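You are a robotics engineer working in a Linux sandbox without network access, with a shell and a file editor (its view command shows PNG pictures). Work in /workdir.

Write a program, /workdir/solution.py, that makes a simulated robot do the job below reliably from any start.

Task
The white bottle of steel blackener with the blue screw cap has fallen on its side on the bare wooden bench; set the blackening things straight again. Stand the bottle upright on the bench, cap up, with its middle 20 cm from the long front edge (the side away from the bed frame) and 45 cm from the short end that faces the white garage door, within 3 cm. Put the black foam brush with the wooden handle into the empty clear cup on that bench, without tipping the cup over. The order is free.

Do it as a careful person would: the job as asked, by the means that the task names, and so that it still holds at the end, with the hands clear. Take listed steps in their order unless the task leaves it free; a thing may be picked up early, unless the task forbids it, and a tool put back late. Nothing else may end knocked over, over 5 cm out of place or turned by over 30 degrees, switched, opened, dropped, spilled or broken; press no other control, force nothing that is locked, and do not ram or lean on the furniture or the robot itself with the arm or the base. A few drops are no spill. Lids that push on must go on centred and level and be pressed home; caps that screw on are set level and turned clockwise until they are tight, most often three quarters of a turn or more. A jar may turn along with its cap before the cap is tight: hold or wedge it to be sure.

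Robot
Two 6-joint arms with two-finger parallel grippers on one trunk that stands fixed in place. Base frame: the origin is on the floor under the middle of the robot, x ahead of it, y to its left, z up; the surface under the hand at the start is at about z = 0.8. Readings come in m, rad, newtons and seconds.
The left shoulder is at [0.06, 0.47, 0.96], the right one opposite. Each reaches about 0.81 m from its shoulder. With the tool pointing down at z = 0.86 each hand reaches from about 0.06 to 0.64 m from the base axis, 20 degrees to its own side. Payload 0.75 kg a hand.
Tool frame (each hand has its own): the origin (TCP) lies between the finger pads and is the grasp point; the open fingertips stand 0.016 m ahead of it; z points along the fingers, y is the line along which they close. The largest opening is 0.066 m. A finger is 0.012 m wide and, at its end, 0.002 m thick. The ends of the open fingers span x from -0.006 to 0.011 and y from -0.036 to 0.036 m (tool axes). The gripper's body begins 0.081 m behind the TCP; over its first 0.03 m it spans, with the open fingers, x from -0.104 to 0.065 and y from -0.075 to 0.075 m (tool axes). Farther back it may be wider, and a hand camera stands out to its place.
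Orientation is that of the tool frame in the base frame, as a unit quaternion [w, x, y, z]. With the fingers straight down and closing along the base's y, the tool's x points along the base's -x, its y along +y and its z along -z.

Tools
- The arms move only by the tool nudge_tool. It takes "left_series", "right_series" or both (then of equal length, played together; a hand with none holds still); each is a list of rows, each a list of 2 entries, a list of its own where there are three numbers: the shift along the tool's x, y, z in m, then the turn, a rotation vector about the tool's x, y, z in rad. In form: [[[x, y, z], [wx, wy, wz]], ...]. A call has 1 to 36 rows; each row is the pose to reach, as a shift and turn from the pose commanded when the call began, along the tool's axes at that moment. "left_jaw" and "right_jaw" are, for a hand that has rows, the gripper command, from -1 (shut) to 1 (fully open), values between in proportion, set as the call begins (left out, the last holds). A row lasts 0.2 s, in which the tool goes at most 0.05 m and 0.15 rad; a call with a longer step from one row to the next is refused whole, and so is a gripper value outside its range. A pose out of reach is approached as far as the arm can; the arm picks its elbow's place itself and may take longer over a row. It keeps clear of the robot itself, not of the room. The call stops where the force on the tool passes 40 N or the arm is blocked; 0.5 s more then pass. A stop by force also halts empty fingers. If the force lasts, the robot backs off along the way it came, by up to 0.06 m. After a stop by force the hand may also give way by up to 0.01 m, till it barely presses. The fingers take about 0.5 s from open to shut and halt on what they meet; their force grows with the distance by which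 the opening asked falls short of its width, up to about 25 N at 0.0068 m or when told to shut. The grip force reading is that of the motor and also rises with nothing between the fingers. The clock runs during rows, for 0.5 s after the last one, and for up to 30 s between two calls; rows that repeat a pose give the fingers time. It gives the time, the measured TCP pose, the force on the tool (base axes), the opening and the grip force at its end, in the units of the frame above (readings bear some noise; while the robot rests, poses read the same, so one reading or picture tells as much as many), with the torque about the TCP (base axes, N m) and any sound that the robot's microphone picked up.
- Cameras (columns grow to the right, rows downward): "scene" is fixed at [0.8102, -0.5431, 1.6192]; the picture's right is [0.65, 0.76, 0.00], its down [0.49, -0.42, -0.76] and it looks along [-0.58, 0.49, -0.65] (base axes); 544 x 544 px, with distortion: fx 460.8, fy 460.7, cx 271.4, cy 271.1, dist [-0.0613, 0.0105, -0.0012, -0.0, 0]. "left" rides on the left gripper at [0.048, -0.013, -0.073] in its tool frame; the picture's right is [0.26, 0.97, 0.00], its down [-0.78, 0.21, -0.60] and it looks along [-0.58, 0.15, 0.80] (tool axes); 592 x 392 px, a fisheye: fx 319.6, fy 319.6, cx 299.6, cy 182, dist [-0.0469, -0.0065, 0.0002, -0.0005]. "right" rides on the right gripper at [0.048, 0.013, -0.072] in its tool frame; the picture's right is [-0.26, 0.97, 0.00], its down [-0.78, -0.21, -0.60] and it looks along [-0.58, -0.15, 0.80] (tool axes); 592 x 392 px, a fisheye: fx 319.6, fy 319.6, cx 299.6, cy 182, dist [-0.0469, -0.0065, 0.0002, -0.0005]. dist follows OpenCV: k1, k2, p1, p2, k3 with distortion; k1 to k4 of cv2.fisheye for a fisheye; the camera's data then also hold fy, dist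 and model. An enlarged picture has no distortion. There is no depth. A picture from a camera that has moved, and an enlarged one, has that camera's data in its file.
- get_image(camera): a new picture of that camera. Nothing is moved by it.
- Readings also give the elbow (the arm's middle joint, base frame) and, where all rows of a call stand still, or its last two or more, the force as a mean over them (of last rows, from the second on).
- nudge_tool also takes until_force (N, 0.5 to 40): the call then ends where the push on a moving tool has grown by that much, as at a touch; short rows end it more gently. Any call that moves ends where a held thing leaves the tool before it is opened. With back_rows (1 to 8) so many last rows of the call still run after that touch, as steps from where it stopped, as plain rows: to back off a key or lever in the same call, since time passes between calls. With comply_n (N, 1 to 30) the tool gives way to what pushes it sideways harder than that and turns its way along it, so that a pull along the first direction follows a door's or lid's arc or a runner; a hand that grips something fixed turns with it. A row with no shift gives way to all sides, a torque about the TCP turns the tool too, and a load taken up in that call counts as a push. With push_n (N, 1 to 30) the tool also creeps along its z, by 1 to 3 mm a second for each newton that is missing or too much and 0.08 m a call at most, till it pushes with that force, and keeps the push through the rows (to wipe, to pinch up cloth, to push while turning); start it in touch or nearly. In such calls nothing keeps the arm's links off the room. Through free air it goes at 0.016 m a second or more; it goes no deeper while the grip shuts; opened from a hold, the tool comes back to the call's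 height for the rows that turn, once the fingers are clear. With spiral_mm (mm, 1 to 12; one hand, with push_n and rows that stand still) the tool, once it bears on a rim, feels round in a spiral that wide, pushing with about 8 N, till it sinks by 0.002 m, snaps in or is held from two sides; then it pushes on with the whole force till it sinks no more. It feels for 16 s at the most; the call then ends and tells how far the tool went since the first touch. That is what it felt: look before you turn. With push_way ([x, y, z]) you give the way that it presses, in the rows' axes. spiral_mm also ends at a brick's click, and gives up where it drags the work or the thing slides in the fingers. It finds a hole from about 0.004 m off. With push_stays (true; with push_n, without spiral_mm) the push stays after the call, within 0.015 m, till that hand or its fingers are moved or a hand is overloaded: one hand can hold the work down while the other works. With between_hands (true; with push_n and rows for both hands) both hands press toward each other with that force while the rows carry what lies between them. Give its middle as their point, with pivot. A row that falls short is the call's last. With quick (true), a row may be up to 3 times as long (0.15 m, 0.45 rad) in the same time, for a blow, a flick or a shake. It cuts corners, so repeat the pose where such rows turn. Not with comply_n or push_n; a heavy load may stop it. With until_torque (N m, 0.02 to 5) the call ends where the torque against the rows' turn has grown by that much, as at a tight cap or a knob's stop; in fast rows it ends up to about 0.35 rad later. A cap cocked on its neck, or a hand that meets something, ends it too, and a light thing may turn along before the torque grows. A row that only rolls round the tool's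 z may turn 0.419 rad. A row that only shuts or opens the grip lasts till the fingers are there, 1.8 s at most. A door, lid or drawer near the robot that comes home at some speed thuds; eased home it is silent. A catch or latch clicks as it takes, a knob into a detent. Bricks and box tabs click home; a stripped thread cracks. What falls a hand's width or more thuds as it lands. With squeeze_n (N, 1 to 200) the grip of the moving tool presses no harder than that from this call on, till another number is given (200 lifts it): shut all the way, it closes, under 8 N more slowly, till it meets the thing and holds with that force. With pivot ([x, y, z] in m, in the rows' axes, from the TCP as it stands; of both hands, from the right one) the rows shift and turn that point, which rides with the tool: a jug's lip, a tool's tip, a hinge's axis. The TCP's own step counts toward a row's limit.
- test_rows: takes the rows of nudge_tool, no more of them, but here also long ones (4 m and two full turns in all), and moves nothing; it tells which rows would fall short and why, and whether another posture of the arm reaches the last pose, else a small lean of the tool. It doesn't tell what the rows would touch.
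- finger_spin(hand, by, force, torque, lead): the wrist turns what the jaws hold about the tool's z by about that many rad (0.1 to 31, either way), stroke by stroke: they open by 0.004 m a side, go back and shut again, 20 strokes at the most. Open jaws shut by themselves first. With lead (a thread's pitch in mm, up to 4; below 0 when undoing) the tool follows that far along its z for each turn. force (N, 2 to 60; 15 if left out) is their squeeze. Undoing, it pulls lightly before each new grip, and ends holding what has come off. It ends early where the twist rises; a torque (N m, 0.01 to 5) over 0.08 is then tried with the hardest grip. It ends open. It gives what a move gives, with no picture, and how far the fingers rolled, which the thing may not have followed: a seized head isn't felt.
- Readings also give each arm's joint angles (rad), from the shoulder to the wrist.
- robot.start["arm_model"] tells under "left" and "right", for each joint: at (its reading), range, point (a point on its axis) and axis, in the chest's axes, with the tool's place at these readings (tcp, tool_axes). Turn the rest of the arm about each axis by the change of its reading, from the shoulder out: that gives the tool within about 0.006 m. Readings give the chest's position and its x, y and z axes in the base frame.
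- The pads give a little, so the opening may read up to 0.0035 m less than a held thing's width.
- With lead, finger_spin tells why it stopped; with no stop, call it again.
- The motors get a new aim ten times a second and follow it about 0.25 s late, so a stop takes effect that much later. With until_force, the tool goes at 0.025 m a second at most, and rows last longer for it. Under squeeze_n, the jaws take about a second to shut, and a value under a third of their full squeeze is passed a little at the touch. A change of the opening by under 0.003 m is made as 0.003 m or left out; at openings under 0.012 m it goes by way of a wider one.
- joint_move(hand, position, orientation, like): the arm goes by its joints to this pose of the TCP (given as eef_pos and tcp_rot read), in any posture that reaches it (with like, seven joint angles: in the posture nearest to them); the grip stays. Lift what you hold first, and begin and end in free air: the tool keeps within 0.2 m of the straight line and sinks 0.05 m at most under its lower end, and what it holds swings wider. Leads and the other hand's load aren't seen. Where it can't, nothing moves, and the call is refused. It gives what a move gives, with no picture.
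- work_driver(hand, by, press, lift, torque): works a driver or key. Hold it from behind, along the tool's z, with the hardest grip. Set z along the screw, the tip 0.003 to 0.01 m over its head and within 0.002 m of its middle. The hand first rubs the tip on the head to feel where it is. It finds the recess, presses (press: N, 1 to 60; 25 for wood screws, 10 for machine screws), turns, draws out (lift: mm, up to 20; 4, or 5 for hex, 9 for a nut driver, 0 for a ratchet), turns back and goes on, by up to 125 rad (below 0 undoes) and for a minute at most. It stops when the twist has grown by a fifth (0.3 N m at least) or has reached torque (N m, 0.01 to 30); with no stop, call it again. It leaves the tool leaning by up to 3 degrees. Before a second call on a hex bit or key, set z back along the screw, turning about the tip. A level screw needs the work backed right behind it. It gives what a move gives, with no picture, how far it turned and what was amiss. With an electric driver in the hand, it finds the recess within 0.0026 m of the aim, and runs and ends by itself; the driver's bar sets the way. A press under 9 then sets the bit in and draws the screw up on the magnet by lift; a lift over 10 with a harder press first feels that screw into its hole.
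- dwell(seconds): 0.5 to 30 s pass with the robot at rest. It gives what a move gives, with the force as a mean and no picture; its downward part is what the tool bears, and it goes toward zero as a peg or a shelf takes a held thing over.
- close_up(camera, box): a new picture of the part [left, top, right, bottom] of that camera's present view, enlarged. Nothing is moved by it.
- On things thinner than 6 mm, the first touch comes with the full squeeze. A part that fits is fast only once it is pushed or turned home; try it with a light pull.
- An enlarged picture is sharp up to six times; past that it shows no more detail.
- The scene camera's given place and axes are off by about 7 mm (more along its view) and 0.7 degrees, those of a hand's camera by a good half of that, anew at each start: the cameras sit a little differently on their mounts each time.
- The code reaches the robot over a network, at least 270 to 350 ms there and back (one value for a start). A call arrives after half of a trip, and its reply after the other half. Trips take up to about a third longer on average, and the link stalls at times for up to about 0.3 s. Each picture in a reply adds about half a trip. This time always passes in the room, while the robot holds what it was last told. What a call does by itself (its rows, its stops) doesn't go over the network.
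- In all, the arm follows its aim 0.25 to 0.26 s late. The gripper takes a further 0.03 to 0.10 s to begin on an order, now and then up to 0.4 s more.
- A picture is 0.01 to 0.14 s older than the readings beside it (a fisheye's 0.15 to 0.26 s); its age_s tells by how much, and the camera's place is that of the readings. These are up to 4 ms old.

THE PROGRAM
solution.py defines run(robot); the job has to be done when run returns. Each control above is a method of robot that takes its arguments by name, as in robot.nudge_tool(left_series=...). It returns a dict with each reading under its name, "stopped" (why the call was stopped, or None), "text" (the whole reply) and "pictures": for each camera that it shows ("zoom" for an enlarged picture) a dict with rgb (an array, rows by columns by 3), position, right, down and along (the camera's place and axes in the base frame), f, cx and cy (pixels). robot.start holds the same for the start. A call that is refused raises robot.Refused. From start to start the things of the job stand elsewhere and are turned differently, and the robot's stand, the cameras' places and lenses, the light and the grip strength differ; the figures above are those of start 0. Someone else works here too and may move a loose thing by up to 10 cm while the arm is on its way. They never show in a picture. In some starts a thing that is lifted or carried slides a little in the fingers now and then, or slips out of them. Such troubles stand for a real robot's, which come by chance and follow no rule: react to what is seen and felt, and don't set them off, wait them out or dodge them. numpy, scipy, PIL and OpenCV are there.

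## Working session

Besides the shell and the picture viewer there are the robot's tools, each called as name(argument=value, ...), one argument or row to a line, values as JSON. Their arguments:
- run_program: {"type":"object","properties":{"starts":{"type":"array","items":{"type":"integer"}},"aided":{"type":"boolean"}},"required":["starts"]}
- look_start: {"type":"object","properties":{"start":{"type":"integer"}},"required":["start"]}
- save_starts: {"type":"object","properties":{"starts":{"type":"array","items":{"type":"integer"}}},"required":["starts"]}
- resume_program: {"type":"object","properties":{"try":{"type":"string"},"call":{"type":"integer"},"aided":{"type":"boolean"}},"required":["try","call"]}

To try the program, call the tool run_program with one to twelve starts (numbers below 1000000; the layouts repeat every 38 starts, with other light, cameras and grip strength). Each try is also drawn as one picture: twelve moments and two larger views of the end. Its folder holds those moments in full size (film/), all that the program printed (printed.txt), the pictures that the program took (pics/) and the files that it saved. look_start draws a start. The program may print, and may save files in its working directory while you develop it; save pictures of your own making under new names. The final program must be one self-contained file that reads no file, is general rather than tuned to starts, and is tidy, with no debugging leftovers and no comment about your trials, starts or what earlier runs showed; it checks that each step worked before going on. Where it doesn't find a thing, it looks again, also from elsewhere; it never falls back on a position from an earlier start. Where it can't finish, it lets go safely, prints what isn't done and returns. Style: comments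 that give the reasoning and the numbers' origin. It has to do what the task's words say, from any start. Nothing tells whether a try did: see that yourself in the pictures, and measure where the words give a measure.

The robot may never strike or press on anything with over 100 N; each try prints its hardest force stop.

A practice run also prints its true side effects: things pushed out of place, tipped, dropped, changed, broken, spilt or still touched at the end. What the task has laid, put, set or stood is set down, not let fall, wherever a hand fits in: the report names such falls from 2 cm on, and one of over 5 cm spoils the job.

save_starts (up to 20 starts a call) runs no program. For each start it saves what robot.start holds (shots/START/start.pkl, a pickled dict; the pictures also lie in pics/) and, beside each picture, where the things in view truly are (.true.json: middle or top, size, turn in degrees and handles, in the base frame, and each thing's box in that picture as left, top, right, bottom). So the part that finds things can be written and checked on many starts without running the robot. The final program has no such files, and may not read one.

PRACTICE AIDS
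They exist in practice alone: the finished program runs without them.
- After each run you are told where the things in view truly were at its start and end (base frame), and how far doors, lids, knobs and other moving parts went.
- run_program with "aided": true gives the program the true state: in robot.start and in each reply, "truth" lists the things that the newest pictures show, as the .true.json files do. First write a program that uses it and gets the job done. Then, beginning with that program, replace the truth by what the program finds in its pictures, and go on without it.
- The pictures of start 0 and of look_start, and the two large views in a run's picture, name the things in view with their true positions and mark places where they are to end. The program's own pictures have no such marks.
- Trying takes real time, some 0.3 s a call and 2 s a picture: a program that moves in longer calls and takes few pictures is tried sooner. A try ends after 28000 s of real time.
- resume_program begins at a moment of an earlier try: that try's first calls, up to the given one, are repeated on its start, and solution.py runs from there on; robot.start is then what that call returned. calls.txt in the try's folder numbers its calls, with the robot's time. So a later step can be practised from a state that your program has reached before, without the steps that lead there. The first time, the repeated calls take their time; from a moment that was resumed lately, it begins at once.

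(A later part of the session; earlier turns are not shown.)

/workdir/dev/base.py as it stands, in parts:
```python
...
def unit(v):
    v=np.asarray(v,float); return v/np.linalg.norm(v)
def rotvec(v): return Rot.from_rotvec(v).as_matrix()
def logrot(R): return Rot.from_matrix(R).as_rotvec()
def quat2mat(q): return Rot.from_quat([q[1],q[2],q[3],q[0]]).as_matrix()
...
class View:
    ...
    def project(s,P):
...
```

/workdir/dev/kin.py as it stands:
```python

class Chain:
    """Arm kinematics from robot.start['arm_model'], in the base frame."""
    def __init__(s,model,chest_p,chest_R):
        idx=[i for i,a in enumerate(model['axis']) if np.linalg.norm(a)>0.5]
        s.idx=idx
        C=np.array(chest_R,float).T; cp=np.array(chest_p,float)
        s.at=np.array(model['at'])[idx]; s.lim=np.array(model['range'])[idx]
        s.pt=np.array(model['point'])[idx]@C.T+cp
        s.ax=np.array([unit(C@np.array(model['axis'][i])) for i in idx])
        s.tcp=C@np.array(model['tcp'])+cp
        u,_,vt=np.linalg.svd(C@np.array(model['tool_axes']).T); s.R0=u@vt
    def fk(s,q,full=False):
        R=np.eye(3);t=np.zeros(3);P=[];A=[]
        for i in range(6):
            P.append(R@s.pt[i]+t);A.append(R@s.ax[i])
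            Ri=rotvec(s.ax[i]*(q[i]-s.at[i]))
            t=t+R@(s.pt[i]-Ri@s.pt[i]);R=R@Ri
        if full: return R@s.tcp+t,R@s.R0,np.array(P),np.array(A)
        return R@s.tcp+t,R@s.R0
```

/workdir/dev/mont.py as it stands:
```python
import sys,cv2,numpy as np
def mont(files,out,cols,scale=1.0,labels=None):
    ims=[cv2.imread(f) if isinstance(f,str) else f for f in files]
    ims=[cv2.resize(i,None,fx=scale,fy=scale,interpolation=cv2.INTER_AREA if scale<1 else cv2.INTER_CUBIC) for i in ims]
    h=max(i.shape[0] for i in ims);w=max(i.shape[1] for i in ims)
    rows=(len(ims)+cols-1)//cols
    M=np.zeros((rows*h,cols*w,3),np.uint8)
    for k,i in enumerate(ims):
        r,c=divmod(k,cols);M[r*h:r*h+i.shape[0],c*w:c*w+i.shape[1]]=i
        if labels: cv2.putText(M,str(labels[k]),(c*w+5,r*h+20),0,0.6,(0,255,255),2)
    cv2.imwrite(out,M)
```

View /workdir/dev/o.png

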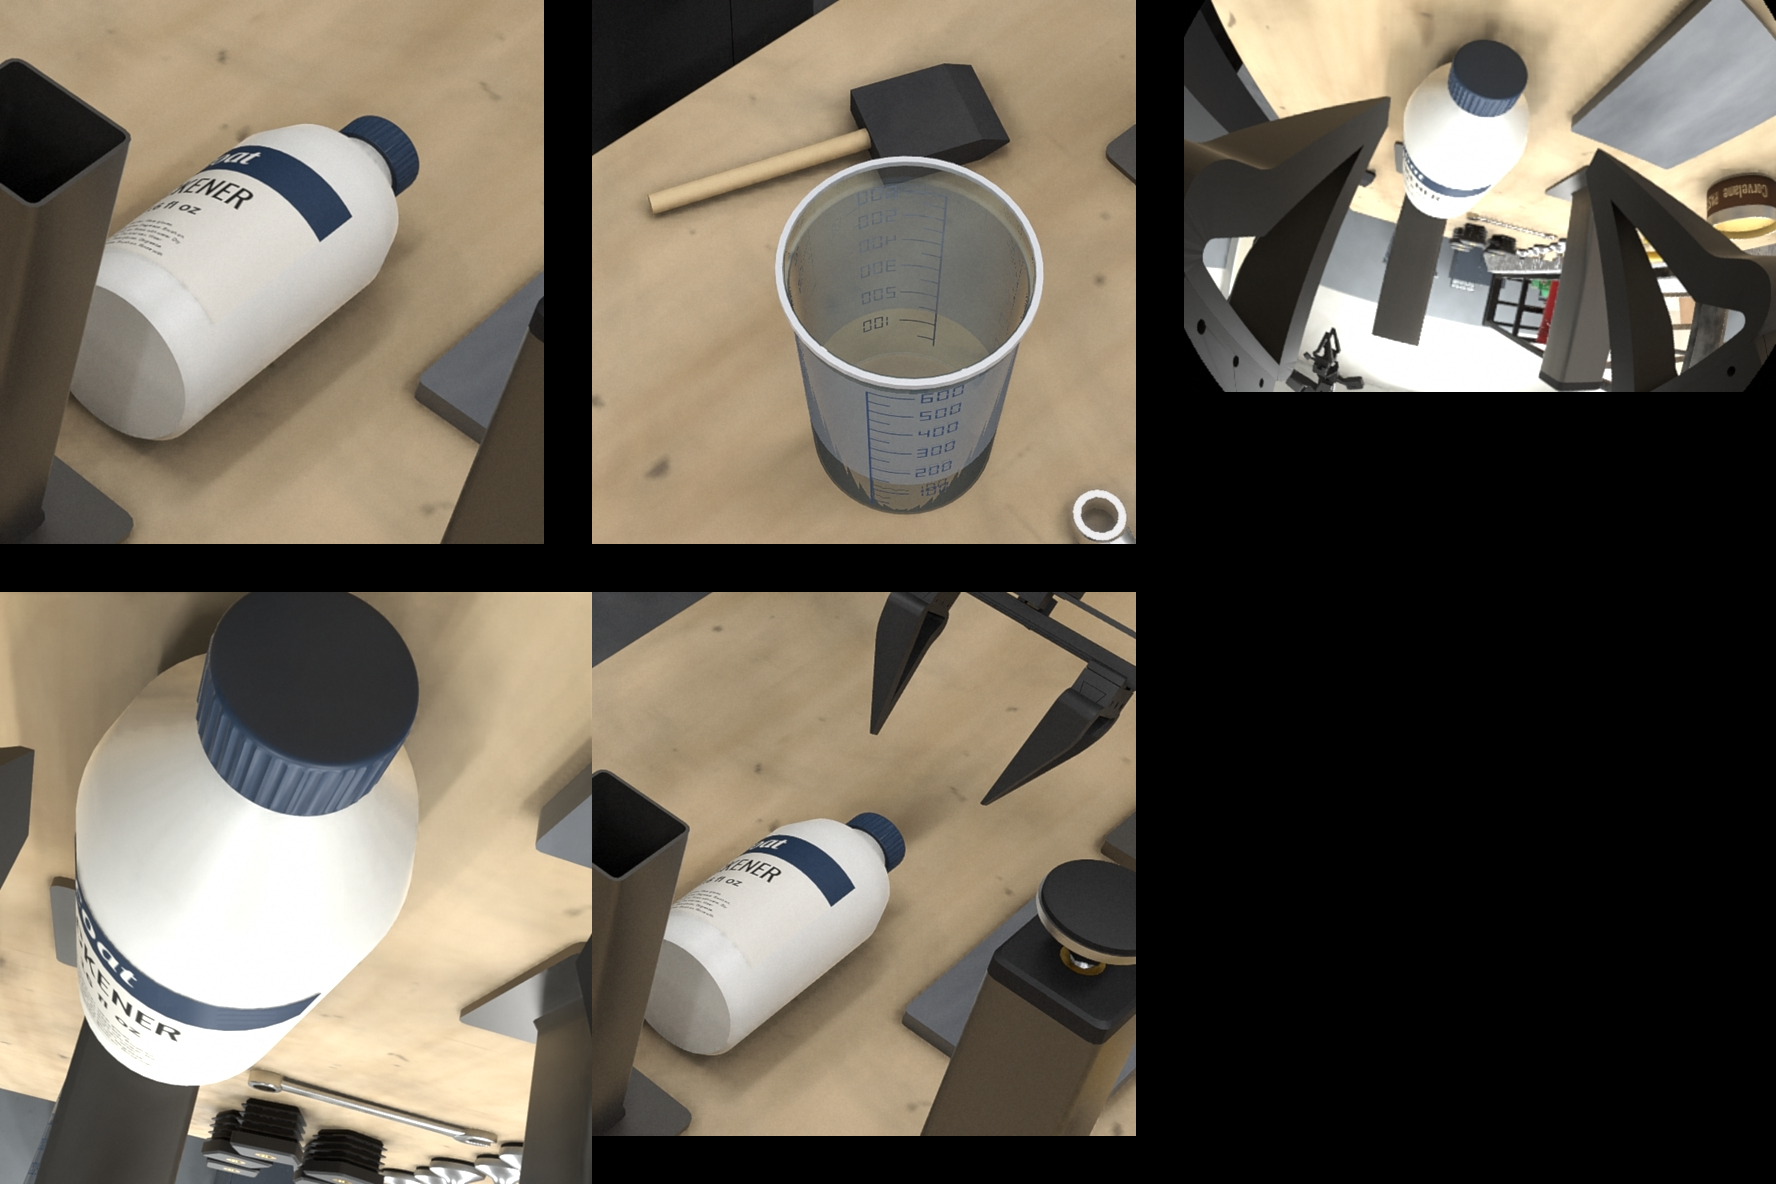

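View /workdir/runs/004_start0/film.png

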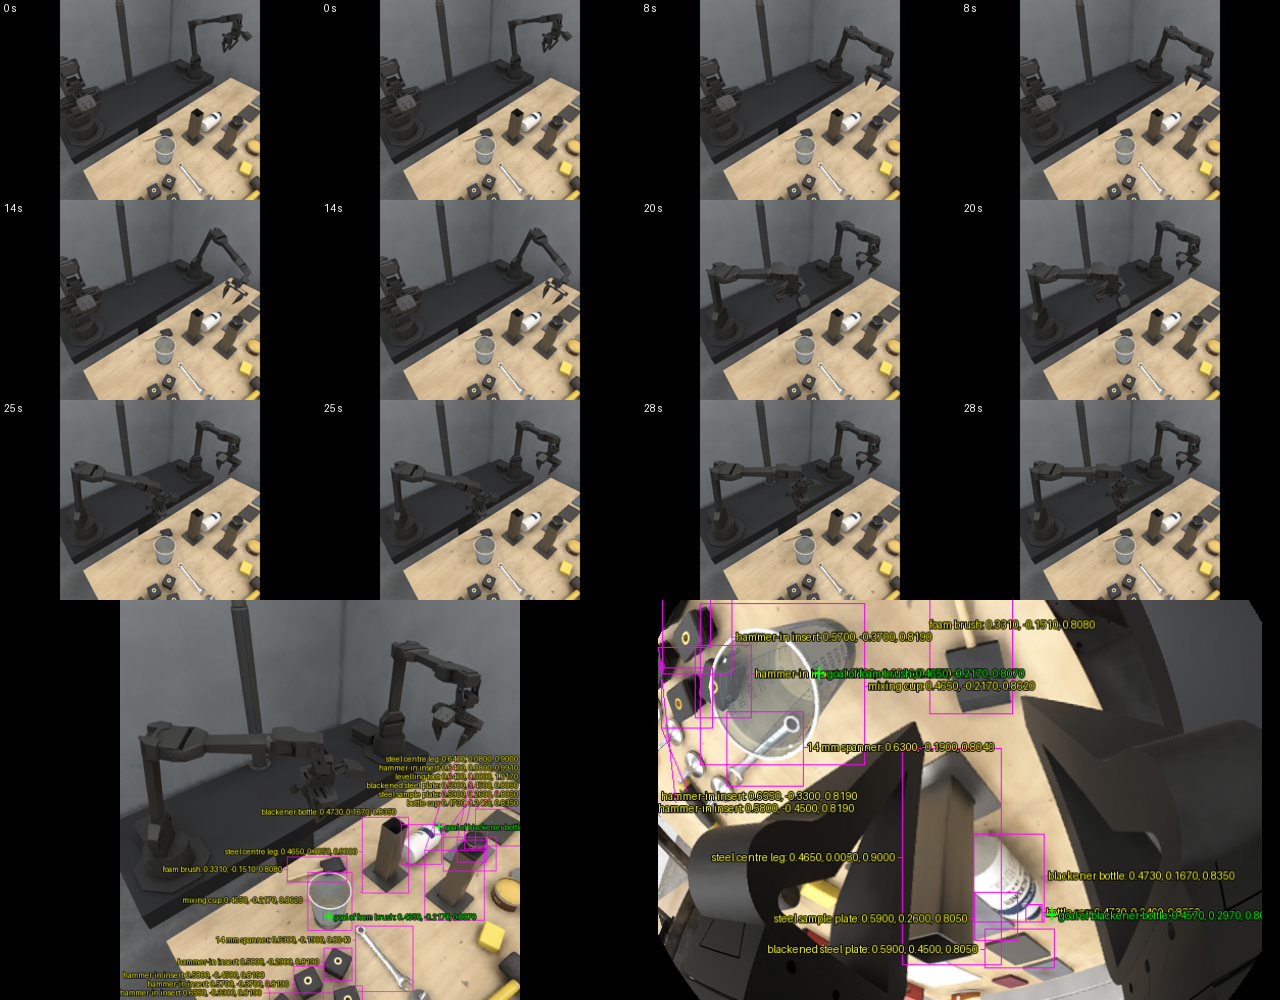

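```bash
cd /workdir; cat > dev/pnpbox.py <<'E'
import sys;sys.path.insert(0,'/workdir/dev')
from base import *
from scipy.optimize import least_squares
import pickle,json,itertools,copy
def corners(t):
    c=np.array(t['centre']);s=np.array(t['size'])/2
    S=np.array(list(itertools.product([-1,1],repeat=3)))*s
    if t['name'] in('blackener bottle','bottle cap') and t['tilt']>45:
        return None
    R=rotvec([0,0,np.radians(t['yaw'])])
    return c+S@R.T
def box(v,P):
    uv=v.project(P);return np.r_[uv.min(0),uv.max(0)]
if __name__=='__main__':
  for s in [0,1,4,8]:
    d=pickle.load(open(f'shots/{s}/start.pkl','rb'))
    for c in ['scene','left','right']:
        v=View(d['pictures'][c])
        for t in json.load(open(f'shots/{s}/pics/000_{c}.true.json'))['things']:
            if 'box' in t and corners(t) is not None:
                print(s,c,t['name'],t['box'],np.round(box(v,corners(t))-t['box'],1))
E
python3 dev/pnpbox.py; python3 -c "
import sys;sys.path.insert(0,'dev')
from mont import mont
S=[0,1,3,4,8,12]
mont([f'shots/{s}/pics/000_{c}.png' for c in ['left','right'] for s in S],'dev/o.png',3,1.0,S+S)"
```

```text
0 scene foam brush [227, 349, 308, 383] [-4.  -1.7 -1.   9. ]
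0 scene mixing cup [255, 370, 315, 449] [-9.7 -6.9  9.5 16.3]
0 scene hammer-in insert [203, 534, 236, 550] [-6.7 -0.7  8.5 41.6]
0 scene hammer-in insert [236, 498, 276, 545] [-0.7 -1.1  1.7  4.3]
0 left foam brush [-21, -17, 36, 64] [ -3.5  21.2 -18.5 -16. ]
0 left mixing cup [-31, 45, 3, 106] [-25.4  15.7  -7.   23. ]
0 right foam brush [463, -23, 561, 46] [ -4.3   3.6 -11.3   0.3]
0 right mixing cup [458, 59, 550, 112] [-6.9  5.3 -1.3 56.6]
0 right hammer-in insert [339, 157, 378, 198] [-3.8  7.9 -1.8 13.5]
0 right hammer-in insert [387, 145, 423, 181] [-3.9  8.3 -0.7 12.7]
1 scene foam brush [202, 303, 280, 352] [ 2.6 -5.2  8.   5.4]
1 scene mixing cup [134, 281, 190, 351] [ -6.3 -11.2  17.2  10.2]
1 scene levelling foot [131, 414, 166, 448] [ -7.4 -11.4  11.8  12.5]
1 scene steel centre leg [184, 317, 252, 413] [-15.4 -22.    4.   -0.7]
1 scene hammer-in insert [131, 424, 177, 462] [ -2.9 -14.6   3.6   2.7]
1 scene hammer-in insert [30, 259, 63, 291] [ 0.7 -6.3  5.6 -2.4]
1 left foam brush [125, 0, 239, 48] [-12.3   9.8 -19.6  10. ]
1 left mixing cup [59, 52, 146, 116] [-12.5   9.7 -12.3  38.6]
1 left levelling foot [178, 267, 213, 298] [-11.  -10.9  -4.8  12.1]
1 left steel centre leg [168, 53, 234, 125] [-73.1  15.6 -17.5  85.6]
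1 left hammer-in insert [183, 251, 219, 282] [-11.1  -5.   -7.8  10.7]
1 left hammer-in insert [11, 98, 32, 117] [-12.1  15.8  -8.3  24.9]
1 right foam brush [512, -17, 599, 79] [ 25.8  27.1  -0.9 -22. ]
1 right mixing cup [501, 60, 587, 150] [11.5  2.9  9.9  5.5]
1 right levelling foot [625, 200, 636, 222] [-1.6 -9.2 15.7 10. ]
1 right steel centre leg [540, 40, 635, 148] [25.  21.1 22.1 18.3]
1 right hammer-in insert [626, 187, 633, 209] [-7.2 -2.3 11.7 12.7]
1 right hammer-in insert [357, 159, 393, 200] [ 8.7  0.8 13.1  6.2]
4 scene foam brush [108, 367, 207, 395] [-1.9  1.6 -0.   1.9]
4 scene mixing cup [132, 383, 204, 474] [ 1.1 -1.6  6.3 14. ]
4 left foam brush [-28, 23, 16, 94] [ -1.1   9.4  -9.7 -10.1]
4 left mixing cup [-36, 93, -3, 157] [-11.4  -7.7   2.4   1.7]
4 right foam brush [195, 89, 304, 139] [18.6 11.6 21.4 14.9]
4 right mixing cup [219, 171, 286, 257] [26.2 -0.7 24.8  6.3]
8 scene foam brush [90, 364, 179, 402] [  0.1 -12.    3.   -2.9]
8 scene mixing cup [125, 373, 190, 452] [ -5.8 -10.   15.7  13.9]
8 scene steel centre leg [240, 322, 306, 427] [ -6.6 -16.5   6.4  -1.7]
8 left foam brush [-8, 14, -3, 22] [-19.8  -5.2  12.4  10.6]
8 left mixing cup [-30, 43, 0, 101] [-16.6   4.5   9.3  17.7]
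8 left steel centre leg [-34, 34, 58, 133] [-0.5 19.9  6.3 25.9]
8 right foam brush [190, 68, 307, 109] [  1.4 -20.2   3.2  -8.1]
8 right mixing cup [246, 133, 324, 226] [ -5.9 -29.4  13.9  -5.2]
8 right steel centre leg [378, 110, 451, 230] [  2.2 -22.3  45.2   1.3]
```

View /workdir/dev/o.png

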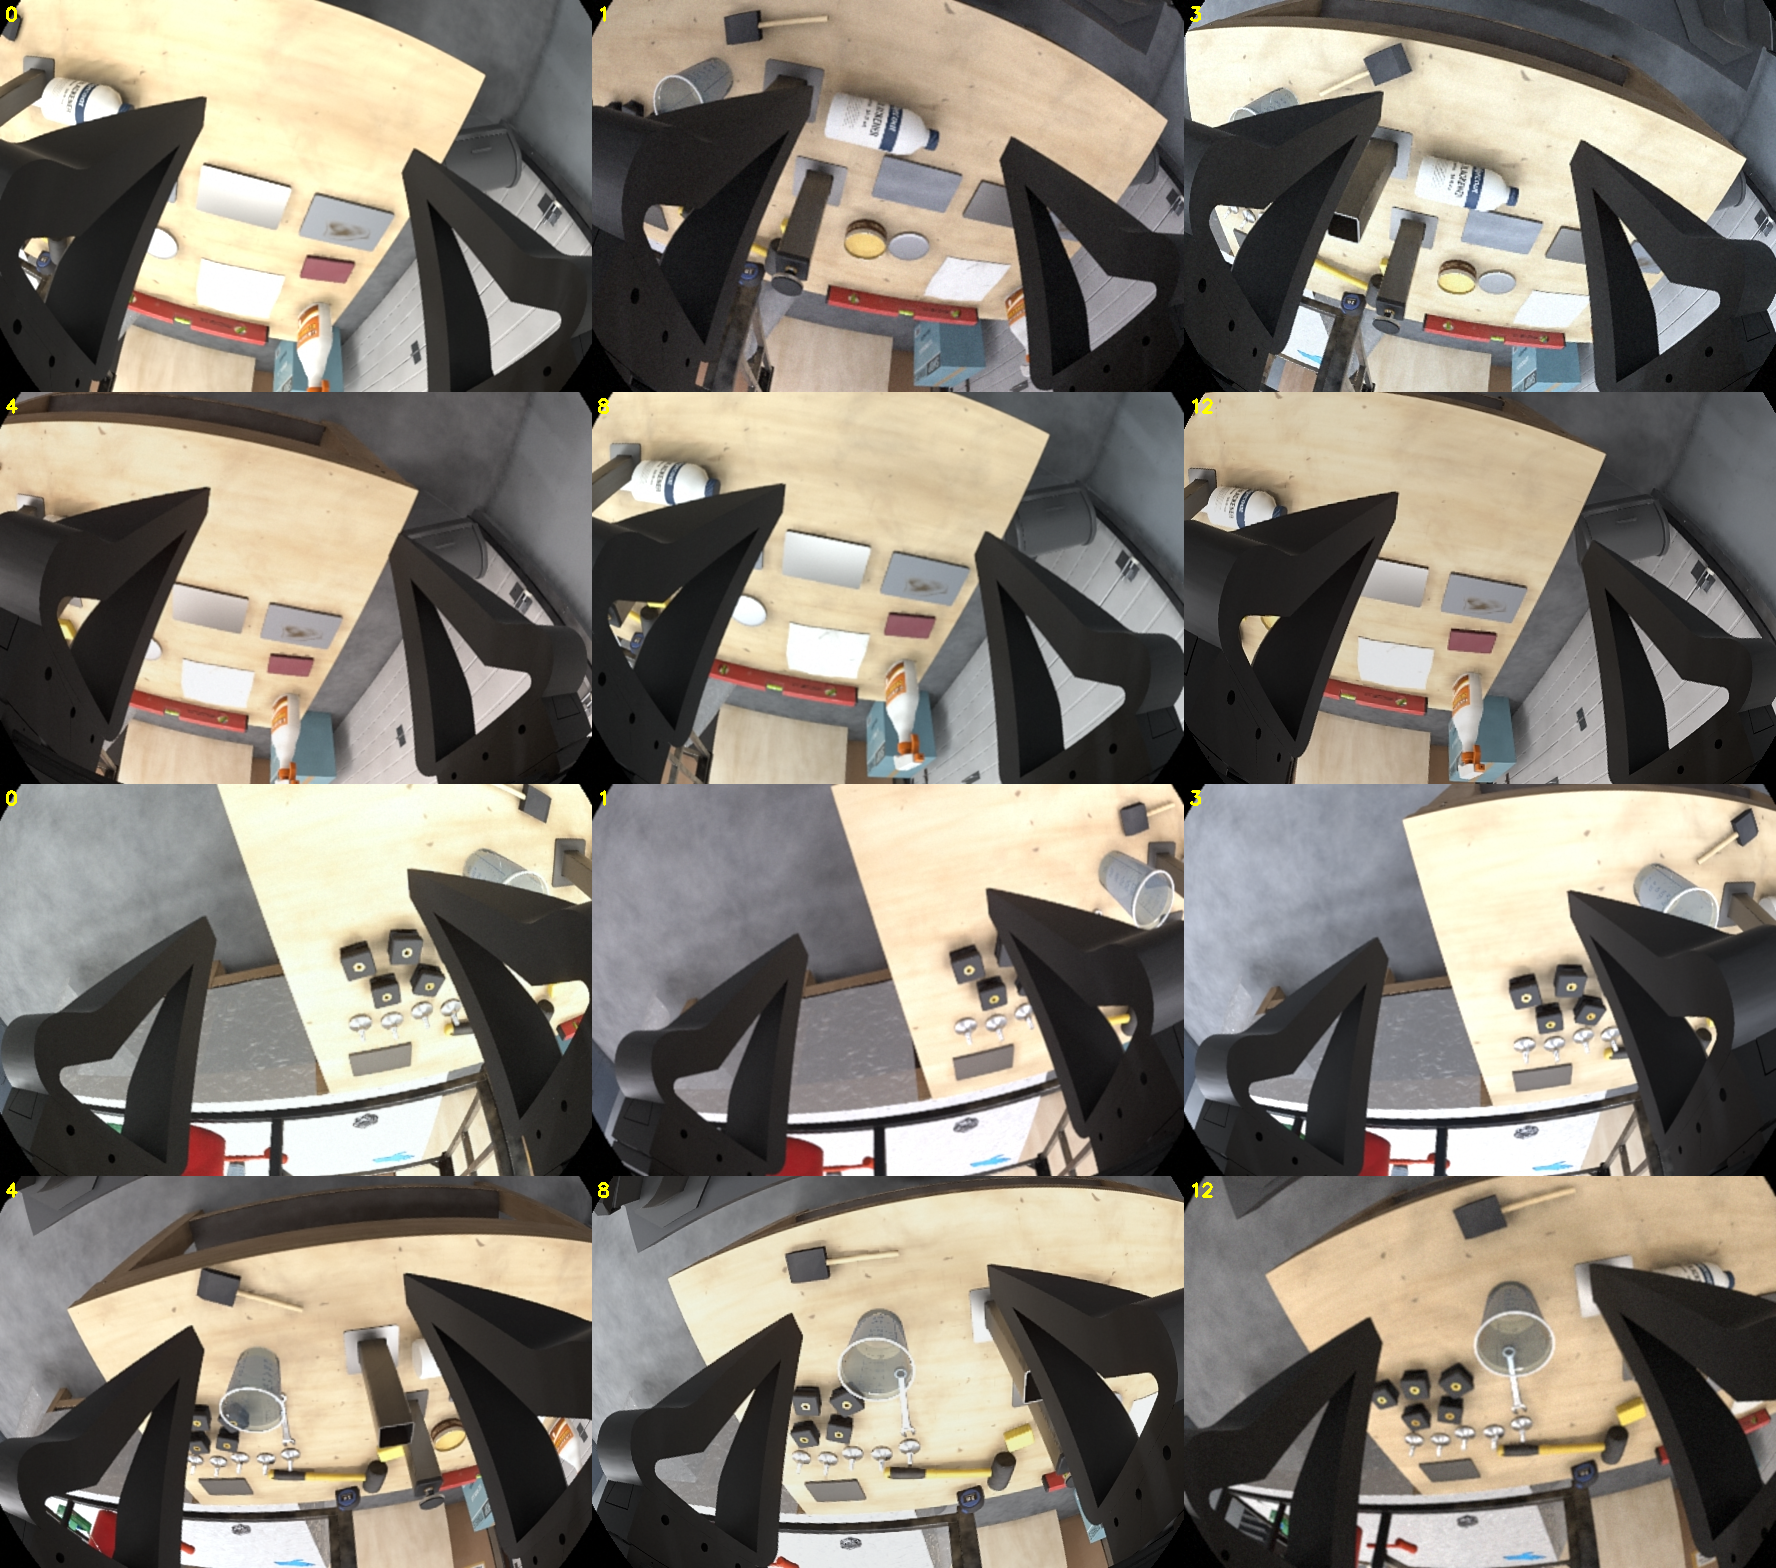

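```bash
cd /workdir; cat > dev/mot.py <<'E'

class Hand:
    def __init__(s,robot,side):
        s.robot=robot;s.side=side;s.take(robot.start);s.cp=s.p.copy();s.cR=s.R.copy()
    def take(s,r):
        s.r=r;s.p=np.array(r[s.side+'_eef_pos']);s.R=quat2mat(r[s.side+'_tcp_rot'])
        s.F=np.array(r[s.side+'_contact_force']);s.gap=r[s.side+'_finger_gap'];s.q=np.array(r[s.side+'_joint angles'])
    def path(s,poses,jaw=None,step=0.03,ang=0.12,hold=1,**kw):
        P=[];p0,R0=s.cp,s.cR
        for p,R in poses:
            p=np.array(p,float);w=logrot(R0.T@R)
            n=max(1,int(np.ceil(max(np.linalg.norm(p-p0)/step,np.linalg.norm(w)/ang))))
            P+=[(p0+(p-p0)*k/n,R0@rotvec(w*k/n)) for k in range(1,n+1)]
            p0,R0=p,R
        P+=[P[-1]]*hold
        while P:
            C,P=P[:36],P[36:]
            rows=[[list(map(float,s.cR.T@(p-s.cp))),list(map(float,logrot(s.cR.T@R)))] for p,R in C]
            a={s.side+'_series':rows}
            if jaw is not None:a[s.side+'_jaw']=jaw
            r=s.robot.nudge_tool(**a,**kw);s.take(r);s.cp,s.cR=C[-1]
            if r['stopped']:
                print(r['text']);break
        print('go',np.round(s.cp,4),'err mm',np.round(1000*(s.p-s.cp),1),'deg',np.round(np.degrees(logrot(s.R@s.cR.T)),1),'F',s.F,'gap',s.gap,r[s.side+'_gripper_force'],r['stopped'],'q',s.q)
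        return r
    def go(s,p,R,**kw): return s.path([(p,R)],**kw)
    def settle(s,p,R,n=3,tol=0.0015):
        for _ in range(n):
            e=np.array(p)-s.p
            if np.linalg.norm(e)<tol:break
            s.go(s.cp+e,s.cR)
def frame(z,x):
    z=unit(z);x=unit(np.array(x,float)-z*np.dot(x,z));return np.array([x,np.cross(z,x),z]).T
def truth(r,name):
    for t in r['truth']:
        if t['name']==name:return t
def zoom_at(robot,P,half=0.13):
    v=View(robot.start['pictures']['scene']);uv=v.project(P);h=half*v.f/np.linalg.norm(v.p-P)
    uv=np.clip(uv,h,543-h)
    return robot.close_up(camera='scene',box=[int(uv[0]-h),int(uv[1]-h),int(uv[0]+h),int(uv[1]+h)])
E
cat > dev/e2.py <<'E'

import pickle
def run(robot):
    L=Hand(robot,'left')
    cap=np.array(truth(robot.start,'bottle cap')['centre'])
    log=[]
    def show(r):
        for n in['blackener bottle','bottle cap']:print('   ',truth(r,n))
    a=np.radians(45)
    R1=frame([0,-np.sin(a),-np.cos(a)],[0,1,0])
    L.go([0.3,0.4,1.15],frame([0,0,-1],[-1,0.5,0]))
    L.go(cap+[0,0.08,0.2],R1)
    g=cap-R1[:,2]*0.004
    L.go(g-R1[:,2]*0.06,R1);L.settle(g-R1[:,2]*0.06,R1)
    log.append(robot.get_image(camera='left'))
    L.go(L.cp+R1[:,2]*0.06,R1,step=0.01);L.settle(g,R1)
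    log.append(robot.get_image(camera='left'));log.append(zoom_at(robot,cap,0.08))
    show(L.go(L.cp,R1,jaw=-1,hold=6))
    log.append(robot.get_image(camera='left'));log.append(zoom_at(robot,cap,0.08))
    # heel
    heel=cap+[0,-0.163,-0.035]
    off=L.cp-heel
    def pose(t,shift,yaw=0,dz=0):
        Q=rotvec([0,0,yaw])@rotvec([t,0,0]);return heel+Q@off+shift+[0,0,dz],Q@R1
    show(L.go(*pose(np.radians(10),np.array([0,0.0,0]),dz=0.012),step=0.01))
    show(L.go(*pose(np.radians(15),np.array([0,0.10,0]),dz=0.012),step=0.015))
    log.append(robot.get_image(camera='left'));log.append(zoom_at(robot,L.p))
    for t0 in [15,40,65]:
        show(L.path([pose(np.radians(t),np.array([0,0.10+0.1*(t-15)/75,0]),yaw=-np.radians(50)*(t-15)/75,dz=0.015) for t in np.linspace(t0,t0+25,8)[1:]],step=0.015))
        log.append(robot.get_image(camera='left'));log.append(zoom_at(robot,L.p-[0,0,0.04]))
    show(L.go(L.cp+[0,0,0.04],L.cR,step=0.01))
    log.append(zoom_at(robot,L.p-[0,0,0.04]))
    r=robot.dwell(seconds=1);print(r['text'])
    for k in range(5):
        show(L.go(L.cp+[0,0,-0.012],L.cR,step=0.005,hold=2))
    log.append(zoom_at(robot,L.p-[0,0,0.04]))
    show(L.go(L.cp,L.cR,jaw=1,hold=4))
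    show(L.go(L.cp-L.cR[:,2]*0.08+[0,0,0.03],L.cR))
    log.append(robot.get_image(camera='left'))
    pickle.dump(log,open('log.pkl','wb'))
E
cat dev/base.py dev/kin.py dev/mot.py dev/e2.py > solution.py
cat > dev/pics.py <<'E'
import sys,glob;sys.path.insert(0,'/workdir/dev')
from mont import mont
import os
d=sys.argv[1];cols=int(sys.argv[2]) if len(sys.argv)>2 else 4;sc=float(sys.argv[3]) if len(sys.argv)>3 else 0.8
f=sorted(x for x in glob.glob(d+'/pics/*.png') if '/000_' not in x)
if len(sys.argv)>4: f=eval('f['+sys.argv[4]+']')
mont(f,'/workdir/dev/o.png',cols,sc,[os.path.basename(x)[:-4] for x in f])
E
```

```text
(no output)
```

run_program(
  starts=[6],
  aided=true,
)

```text
start 6: the program crashed; ended at 0 s after 0 calls; force stops 0; side effects: none; picture: runs/005_start6/film.png
truly, at the start (base frame, m): blackener bottle middle [0.523, 0.167, 0.835], turned 1.0 degrees; bare bench top top [0.705, 0.085, 0.8], turned -90.0 degrees; foam brush middle [0.349, -0.101, 0.808], turned 117.0 degrees; mixing cup middle [0.492, -0.252, 0.862], turned -174.0 degrees; steel centre leg middle [0.515, 0.005, 0.9], turned -90.0 degrees
truly, at the end (base frame, m): blackener bottle middle [0.523, 0.167, 0.835], turned 1.0 degrees; bare bench top top [0.705, 0.085, 0.8], turned -90.0 degrees; foam brush middle [0.349, -0.101, 0.808], turned 117.0 degrees; mixing cup middle [0.492, -0.252, 0.862], turned -174.0 degrees; steel centre leg middle [0.515, 0.005, 0.9], turned -90.0 degrees
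Traceback (most recent call last):
  File "solution.py", line 117, in run
    cap=np.array(truth(robot.start,'bottle cap')['centre'])
                 ~~~~~~~~~~~~~~~~~~~~~~~~~~~~~~~^^^^^^^^^^
TypeError: 'NoneType' object is not subscriptable
```

```bash
cd /workdir; sed -i "s/cap=np.array(truth(robot.start,'bottle cap')\['centre'\])/cap=np.array(truth(robot.start,'blackener bottle')['centre'])+[0,0.079,0]/" dev/e2.py; cat dev/base.py dev/kin.py dev/mot.py dev/e2.py > solution.py
```

```text
(no output)
```

run_program(
  starts=[6],
  aided=true,
)

```text
start 6: the program ran to its end; ended at 53 s after 38 calls; force stops 0; side effects: none; picture: runs/006_start6/film.png
truly, at the start (base frame, m): blackener bottle middle [0.523, 0.167, 0.835], turned 1.0 degrees; bare bench top top [0.705, 0.085, 0.8], turned -90.0 degrees; foam brush middle [0.349, -0.101, 0.808], turned 117.0 degrees; mixing cup middle [0.492, -0.252, 0.862], turned -174.0 degrees; steel centre leg middle [0.515, 0.005, 0.9], turned -90.0 degrees
truly, at the end (base frame, m): blackener bottle middle [0.446, 0.239, 0.884], turned -126.0 degrees; bare bench top top [0.705, 0.085, 0.8], turned -90.0 degrees; foam brush middle [0.349, -0.101, 0.808], turned 117.0 degrees; mixing cup middle [0.492, -0.252, 0.862], turned -174.0 degrees; bottle cap middle [0.446, 0.239, 0.963], turned -126.0 degrees; steel centre leg middle [0.515, 0.005, 0.9], turned -90.0 degrees; levelling foot middle [0.69, 0.08, 1.017], turned -90.0 degrees; hammer-in insert middle [0.69, 0.08, 0.991], turned -90.0 degrees; steel sample plate middle [0.64, 0.26, 0.805], turned -90.0 degrees; steel centre leg middle [0.69, 0.08, 0.9], turned -90.0 degrees; blackened steel plate middle [0.64, 0.45, 0.805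], turned -90.0 degrees; paste wax tin middle [0.8, 0.2, 0.821], turned -80.0 degrees; wax tin lid middle [0.81, 0.3, 0.805], turned -90.0 degrees
tilt': 15, 'foot_top_z': [0.801, 0.987]}
    {'name': 'bottle cap', 'centre': [0.496, 0.269, 0.971], 'size': [0.033, 0.033, 0.016], 'yaw': -130.0, 'tilt': 15, 'foot_top_z': [0.957, 0.984]}
go [0.4955 0.2574 0.9867] err mm [-0.1 -0.5  1. ] deg [-0.6  0.6  0.4] F [ 4.7 -4.7  5.1] gap 0.0321 29.7 None q [ 0.745  0.358  0.     1.515 -0.81   1.271 -1.44 ]
    {'name': 'blackener bottle', 'centre': [0.479, 0.26, 0.89], 'size': [0.072, 0.072, 0.168], 'yaw': -130.0, 'tilt': 14, 'foot_top_z': [0.796, 0.983]}
    {'name': 'bottle cap', 'centre': [0.497, 0.269, 0.966], 'size': [0.033, 0.033, 0.016], 'yaw': -130.0, 'tilt': 14, 'foot_top_z': [0.953, 0.979]}
go [0.4955 0.2574 0.9747] err mm [ 2.7  1.2 12.6] deg [ 0.1 -0.8 -0.5] F [  9.1 -10.3  15.1] gap 0.032 29.6 None q [ 0.745  0.356  0.     1.534 -0.845  1.251 -1.422]
    {'name': 'blackener bottle', 'centre': [0.481, 0.261, 0.89], 'size': [0.072, 0.072, 0.168], 'yaw': -131.0, 'tilt': 16, 'foot_top_z': [0.796, 0.983]}
    {'name': 'bottle cap', 'centre': [0.5, 0.271, 0.966], 'size': [0.033, 0.033, 0.016], 'yaw': -131.0, 'tilt': 15, 'foot_top_z': [0.953, 0.979]}
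go [0.4955 0.2574 0.9627] err mm [ 5.4  3.1 24.2] deg [ 0.4 -1.9 -0.9] F [ 7.5 -6.7 23.1] gap 0.0321 29.6 None q [ 0.742  0.353  0.     1.548 -0.867  1.232 -1.41 ]
    {'name': 'blackener bottle', 'centre': [0.482, 0.263, 0.89], 'size': [0.072, 0.072, 0.168], 'yaw': -132.0, 'tilt': 17, 'foot_top_z': [0.796, 0.984]}
    {'name': 'bottle cap', 'centre': [0.503, 0.273, 0.966], 'size': [0.033, 0.033, 0.016], 'yaw': -132.0, 'tilt': 17, 'foot_top_z': [0.952, 0.979]}
go [0.4955 0.2574 0.9627] err mm [0.5 0.9 5.4] deg [-0.8 -0.1  0.3] F [ 1.  -0.9  5.3] gap 0.066 0.0 None q [ 0.742  0.374  0.     1.564 -0.836  1.218 -1.381]
    {'name': 'blackener bottle', 'centre': [0.446, 0.239, 0.884], 'size': [0.072, 0.072, 0.168], 'yaw': -126.0, 'tilt': 0, 'foot_top_z': [0.8, 0.968]}
    {'name': 'bottle cap', 'centre': [0.446, 0.239, 0.963], 'size': [0.033, 0.033, 0.016], 'yaw': -126.0, 'tilt': 0, 'foot_top_z': [0.955, 0.971]}
go [0.4521 0.2211 1.0493] err mm [  3.    0.4 -15.2] deg [0.8 1.3 0.1] F [-1.1  3.5 -9.5] gap 0.066 0.0 None q [ 0.867  0.326  0.     1.408 -0.784  1.471 -1.477]
    {'name': 'blackener bottle', 'centre': [0.446, 0.239, 0.884], 'size': [0.072, 0.072, 0.168], 'yaw': -126.0, 'tilt': 0, 'foot_top_z': [0.8, 0.968]}
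    {'name': 'bottle cap', 'centre': [0.446, 0.239, 0.963], 'size': [0.033, 0.033, 0.016], 'yaw': -126.0, 'tilt': 0, 'foot_top_z': [0.955, 0.971]}
```

```bash
cd /workdir; cut -c1-210 runs/006_start6/printed.txt | grep -v "'bottle cap'" | sed "s/'size': \[[^]]*\], //; s/'name': 'blackener bottle', //"; python3 dev/pics.py runs/006_start6 4 0.8
```

```text
go [0.3  0.4  1.15] err mm [ 1.4  1.6 -2.1] deg [-0.5  0.8  0.3] F [10.7 -3.5 11.6] gap 0.066 0.1 None q [ 0.267 -0.311  0.     1.599  0.012  1.866 -0.188]
go [0.523 0.326 1.035] err mm [-2.2  0.9 -1.1] deg [-0.4  0.2  0.3] F [-19.7  -0.3  -5.7] gap 0.066 0.0 None q [ 0.002  0.37   0.     1.349  0.798  1.466 -1.67 ]
go [0.523  0.2913 0.8803] err mm [ 2.2 -0.4  4.3] deg [-0.6 -0.4 -0. ] F [6.2 1.2 5.8] gap 0.066 0.1 None q [ 0.079  0.564  0.     1.56   0.901  1.14  -1.946]
go [0.5208 0.2916 0.8759] err mm [ 1.9 -0.5  4. ] deg [-0.6 -0.2 -0.1] F [6.8 0.7 5.6] gap 0.066 0.2 None q [ 0.079  0.565  0.     1.576  0.906  1.129 -1.96 ]
go [0.5208 0.2492 0.8335] err mm [-1.3 -0.8  2.2] deg [-0.5  0.4 -0.1] F [-9.3  3.   4.6] gap 0.066 0.1 None q [ 0.171  0.66   0.     1.574  0.972  1.019 -1.986]
go [0.5243 0.2496 0.8356] err mm [-1.9 -1.9  0.3] deg [-0.6  0.2  0.1] F [-19.2   2.9   3.9] gap 0.066 0.1 None q [ 0.171  0.665  0.     1.564  0.972  1.019 -1.981]
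go [0.5249 0.2507 0.8375] err mm [-2.  -2.7 -0.5] deg [-0.5  0.3  0.1] F [-16.3   2.7   2.6] gap 0.066 0.0 None q [ 0.171  0.665  0.     1.559  0.967  1.025 -1.976]
go [0.5249 0.2507 0.8375] err mm [-1.2 -2.7 -0.3] deg [-0.5  0.2 -0.1] F [-13.7   1.5   1.8] gap 0.033 32.5 None q [ 0.169  0.667  0.     1.555  0.965  1.026 -1.976]
    {'centre': [0.527, 0.166, 0.835], 'yaw': -5.0, 'tilt': 90, 'foot_top_z': [0.792, 0.879]}
go [0.5249 0.2417 0.8781] err mm [ -5.    1.7 -22. ] deg [0.  2.7 0.3] F [ -2.7   1.1 -11.8] gap 0.0329 33.0 None q [ 0.236  0.614  0.     1.485  0.71   1.051 -1.682]
    {'centre': [0.52, 0.161, 0.844], 'yaw': -26.0, 'tilt': 84, 'foot_top_z': [0.791, 0.897]}
go [0.5249 0.3353 0.8917] err mm [ -1.6  -4.3 -16.2] deg [-0.5  2.  -0. ] F [18.  -2.1 -7.1] gap 0.0328 32.0 None q [ 0.08   0.539  0.     1.513  0.59   1.15  -1.747]
    {'centre': [0.521, 0.25, 0.852], 'yaw': -45.0, 'tilt': 77, 'foot_top_z': [0.791, 0.914]}
go [0.5548 0.3158 0.9516] err mm [-1.3 -0.1 -1.2] deg [-0.9  0.5  0.2] F [-23.5   6.   -6.9] gap 0.0326 31.3 None q [ 0.264  0.6    0.     1.052  0.105  1.494 -1.604]
    {'centre': [0.529, 0.262, 0.882], 'yaw': -89.0, 'tilt': 46, 'foot_top_z': [0.791, 0.974]}
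go [0.5448 0.2794 0.9829] err mm [ 4.3  1.3 -6.9] deg [-0.5  0.7  0.7] F [ 24.9 -12.3   9.9] gap 0.0324 30.9 None q [ 0.496  0.59   0.     1.019 -0.337  1.515 -1.63 ]
    {'centre': [0.52, 0.257, 0.889], 'yaw': -110.0, 'tilt': 30, 'foot_top_z': [0.793, 0.985]}
go [0.4955 0.2574 0.9827] err mm [ 4.9 -2.5  4.7] deg [-1.5 -0.9  0.6] F [ 14.7 -13.6  10.2] gap 0.0321 29.8 None q [ 0.744  0.367  0.     1.51  -0.826  1.253 -1.412]
    {'centre': [0.486, 0.254, 0.89], 'yaw': -130.0, 'tilt': 15, 'foot_top_z': [0.797, 0.982]}
go [0.4955 0.2574 1.0227] err mm [ -1.4   0.6 -22.1] deg [1.  2.4 0.2] F [  0.1   1.3 -12.8] gap 0.032 29.5 None q [ 0.744  0.361  0.     1.464 -0.792  1.333 -1.508]
    {'centre': [0.475, 0.262, 0.903], 'yaw': -130.0, 'tilt': 16, 'foot_top_z': [0.809, 0.997]}
t: 38.7
left_eef_pos: [0.4944, 0.2575, 1.0018]
left_tcp_rot: [-0.145, 0.873, 0.313, 0.345]
left_contact_force: [1.4, 0.1, -11.5]
left_mean force: [0.68, 0.48, -11.89]
left_wrist_torque: [-0.04, -0.31, -0.23]
left_finger_gap: 0.0321
left_gripper_force: 29.8
left_joint angles: [0.745, 0.36, 0.0, 1.463, -0.792, 1.333, -1.508]
left_elbow: [0.1789, 0.3609, 1.2201]
right_eef_pos: [0.3004, -0.4698, 1.1583]
right_tcp_rot: [-0.004, 0.002, 1.0, 0.0]
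right_contact_force: [0.4, 0.6, 0.2]
right_mean force: [-0.29, -0.09, -0.23]
right_wrist_torque: [-0.01, -0.01, -0.01]
right_finger_gap: 0.066
right_gripper_force: 0.0
right_joint angles: [0.0, -0.335, 0.0, 1.583, 0.002, 1.904, 0.002]
right_elbow: [0.018, -0.4699, 1.2632]
chest position: [0.0001, -0.0, 0.9598]
chest axes: [[1.0, 0.0, -0.0001], [0.0, 1.0, 0.0], [0.0001, 0.0, 1.0]]
go [0.4955 0.2574 1.0107] err mm [ -0.3  -1.4 -12.1] deg [0.1 1.6 0.3] F [ 11.3 -11.5  -0.1] gap 0.0321 29.7 None q [ 0.745  0.358  0.     1.473 -0.792  1.314 -1.489]
    {'centre': [0.477, 0.26, 0.901], 'yaw': -130.0, 'tilt': 15, 'foot_top_z': [0.807, 0.995]}
go [0.4955 0.2574 0.9987] err mm [-0.8 -0.7 -6.7] deg [-0.3  1.2  0.4] F [ 8.8 -8.1  1.9] gap 0.0321 29.2 None q [ 0.745  0.358  0.     1.497 -0.801  1.29  -1.461]
    {'centre': [0.478, 0.26, 0.894], 'yaw': -130.0, 'tilt': 15, 'foot_top_z': [0.801, 0.987]}
go [0.4955 0.2574 0.9867] err mm [-0.1 -0.5  1. ] deg [-0.6  0.6  0.4] F [ 4.7 -4.7  5.1] gap 0.0321 29.7 None q [ 0.745  0.358  0.     1.515 -0.81   1.271 -1.44 ]
    {'centre': [0.479, 0.26, 0.89], 'yaw': -130.0, 'tilt': 14, 'foot_top_z': [0.796, 0.983]}
go [0.4955 0.2574 0.9747] err mm [ 2.7  1.2 12.6] deg [ 0.1 -0.8 -0.5] F [  9.1 -10.3  15.1] gap 0.032 29.6 None q [ 0.745  0.356  0.     1.534 -0.845  1.251 -1.422]
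    {'centre': [0.481, 0.261, 0.89], 'yaw': -131.0, 'tilt': 16, 'foot_top_z': [0.796, 0.983]}
go [0.4955 0.2574 0.9627] err mm [ 5.4  3.1 24.2] deg [ 0.4 -1.9 -0.9] F [ 7.5 -6.7 23.1] gap 0.0321 29.6 None q [ 0.742  0.353  0.     1.548 -0.867  1.232 -1.41 ]
    {'centre': [0.482, 0.263, 0.89], 'yaw': -132.0, 'tilt': 17, 'foot_top_z': [0.796, 0.984]}
go [0.4955 0.2574 0.9627] err mm [0.5 0.9 5.4] deg [-0.8 -0.1  0.3] F [ 1.  -0.9  5.3] gap 0.066 0.0 None q [ 0.742  0.374  0.     1.564 -0.836  1.218 -1.381]
    {'centre': [0.446, 0.239, 0.884], 'yaw': -126.0, 'tilt': 0, 'foot_top_z': [0.8, 0.968]}
go [0.4521 0.2211 1.0493] err mm [  3.    0.4 -15.2] deg [0.8 1.3 0.1] F [-1.1  3.5 -9.5] gap 0.066 0.0 None q [ 0.867  0.326  0.     1.408 -0.784  1.471 -1.477]
    {'centre': [0.446, 0.239, 0.884], 'yaw': -126.0, 'tilt': 0, 'foot_top_z': [0.8, 0.968]}
```

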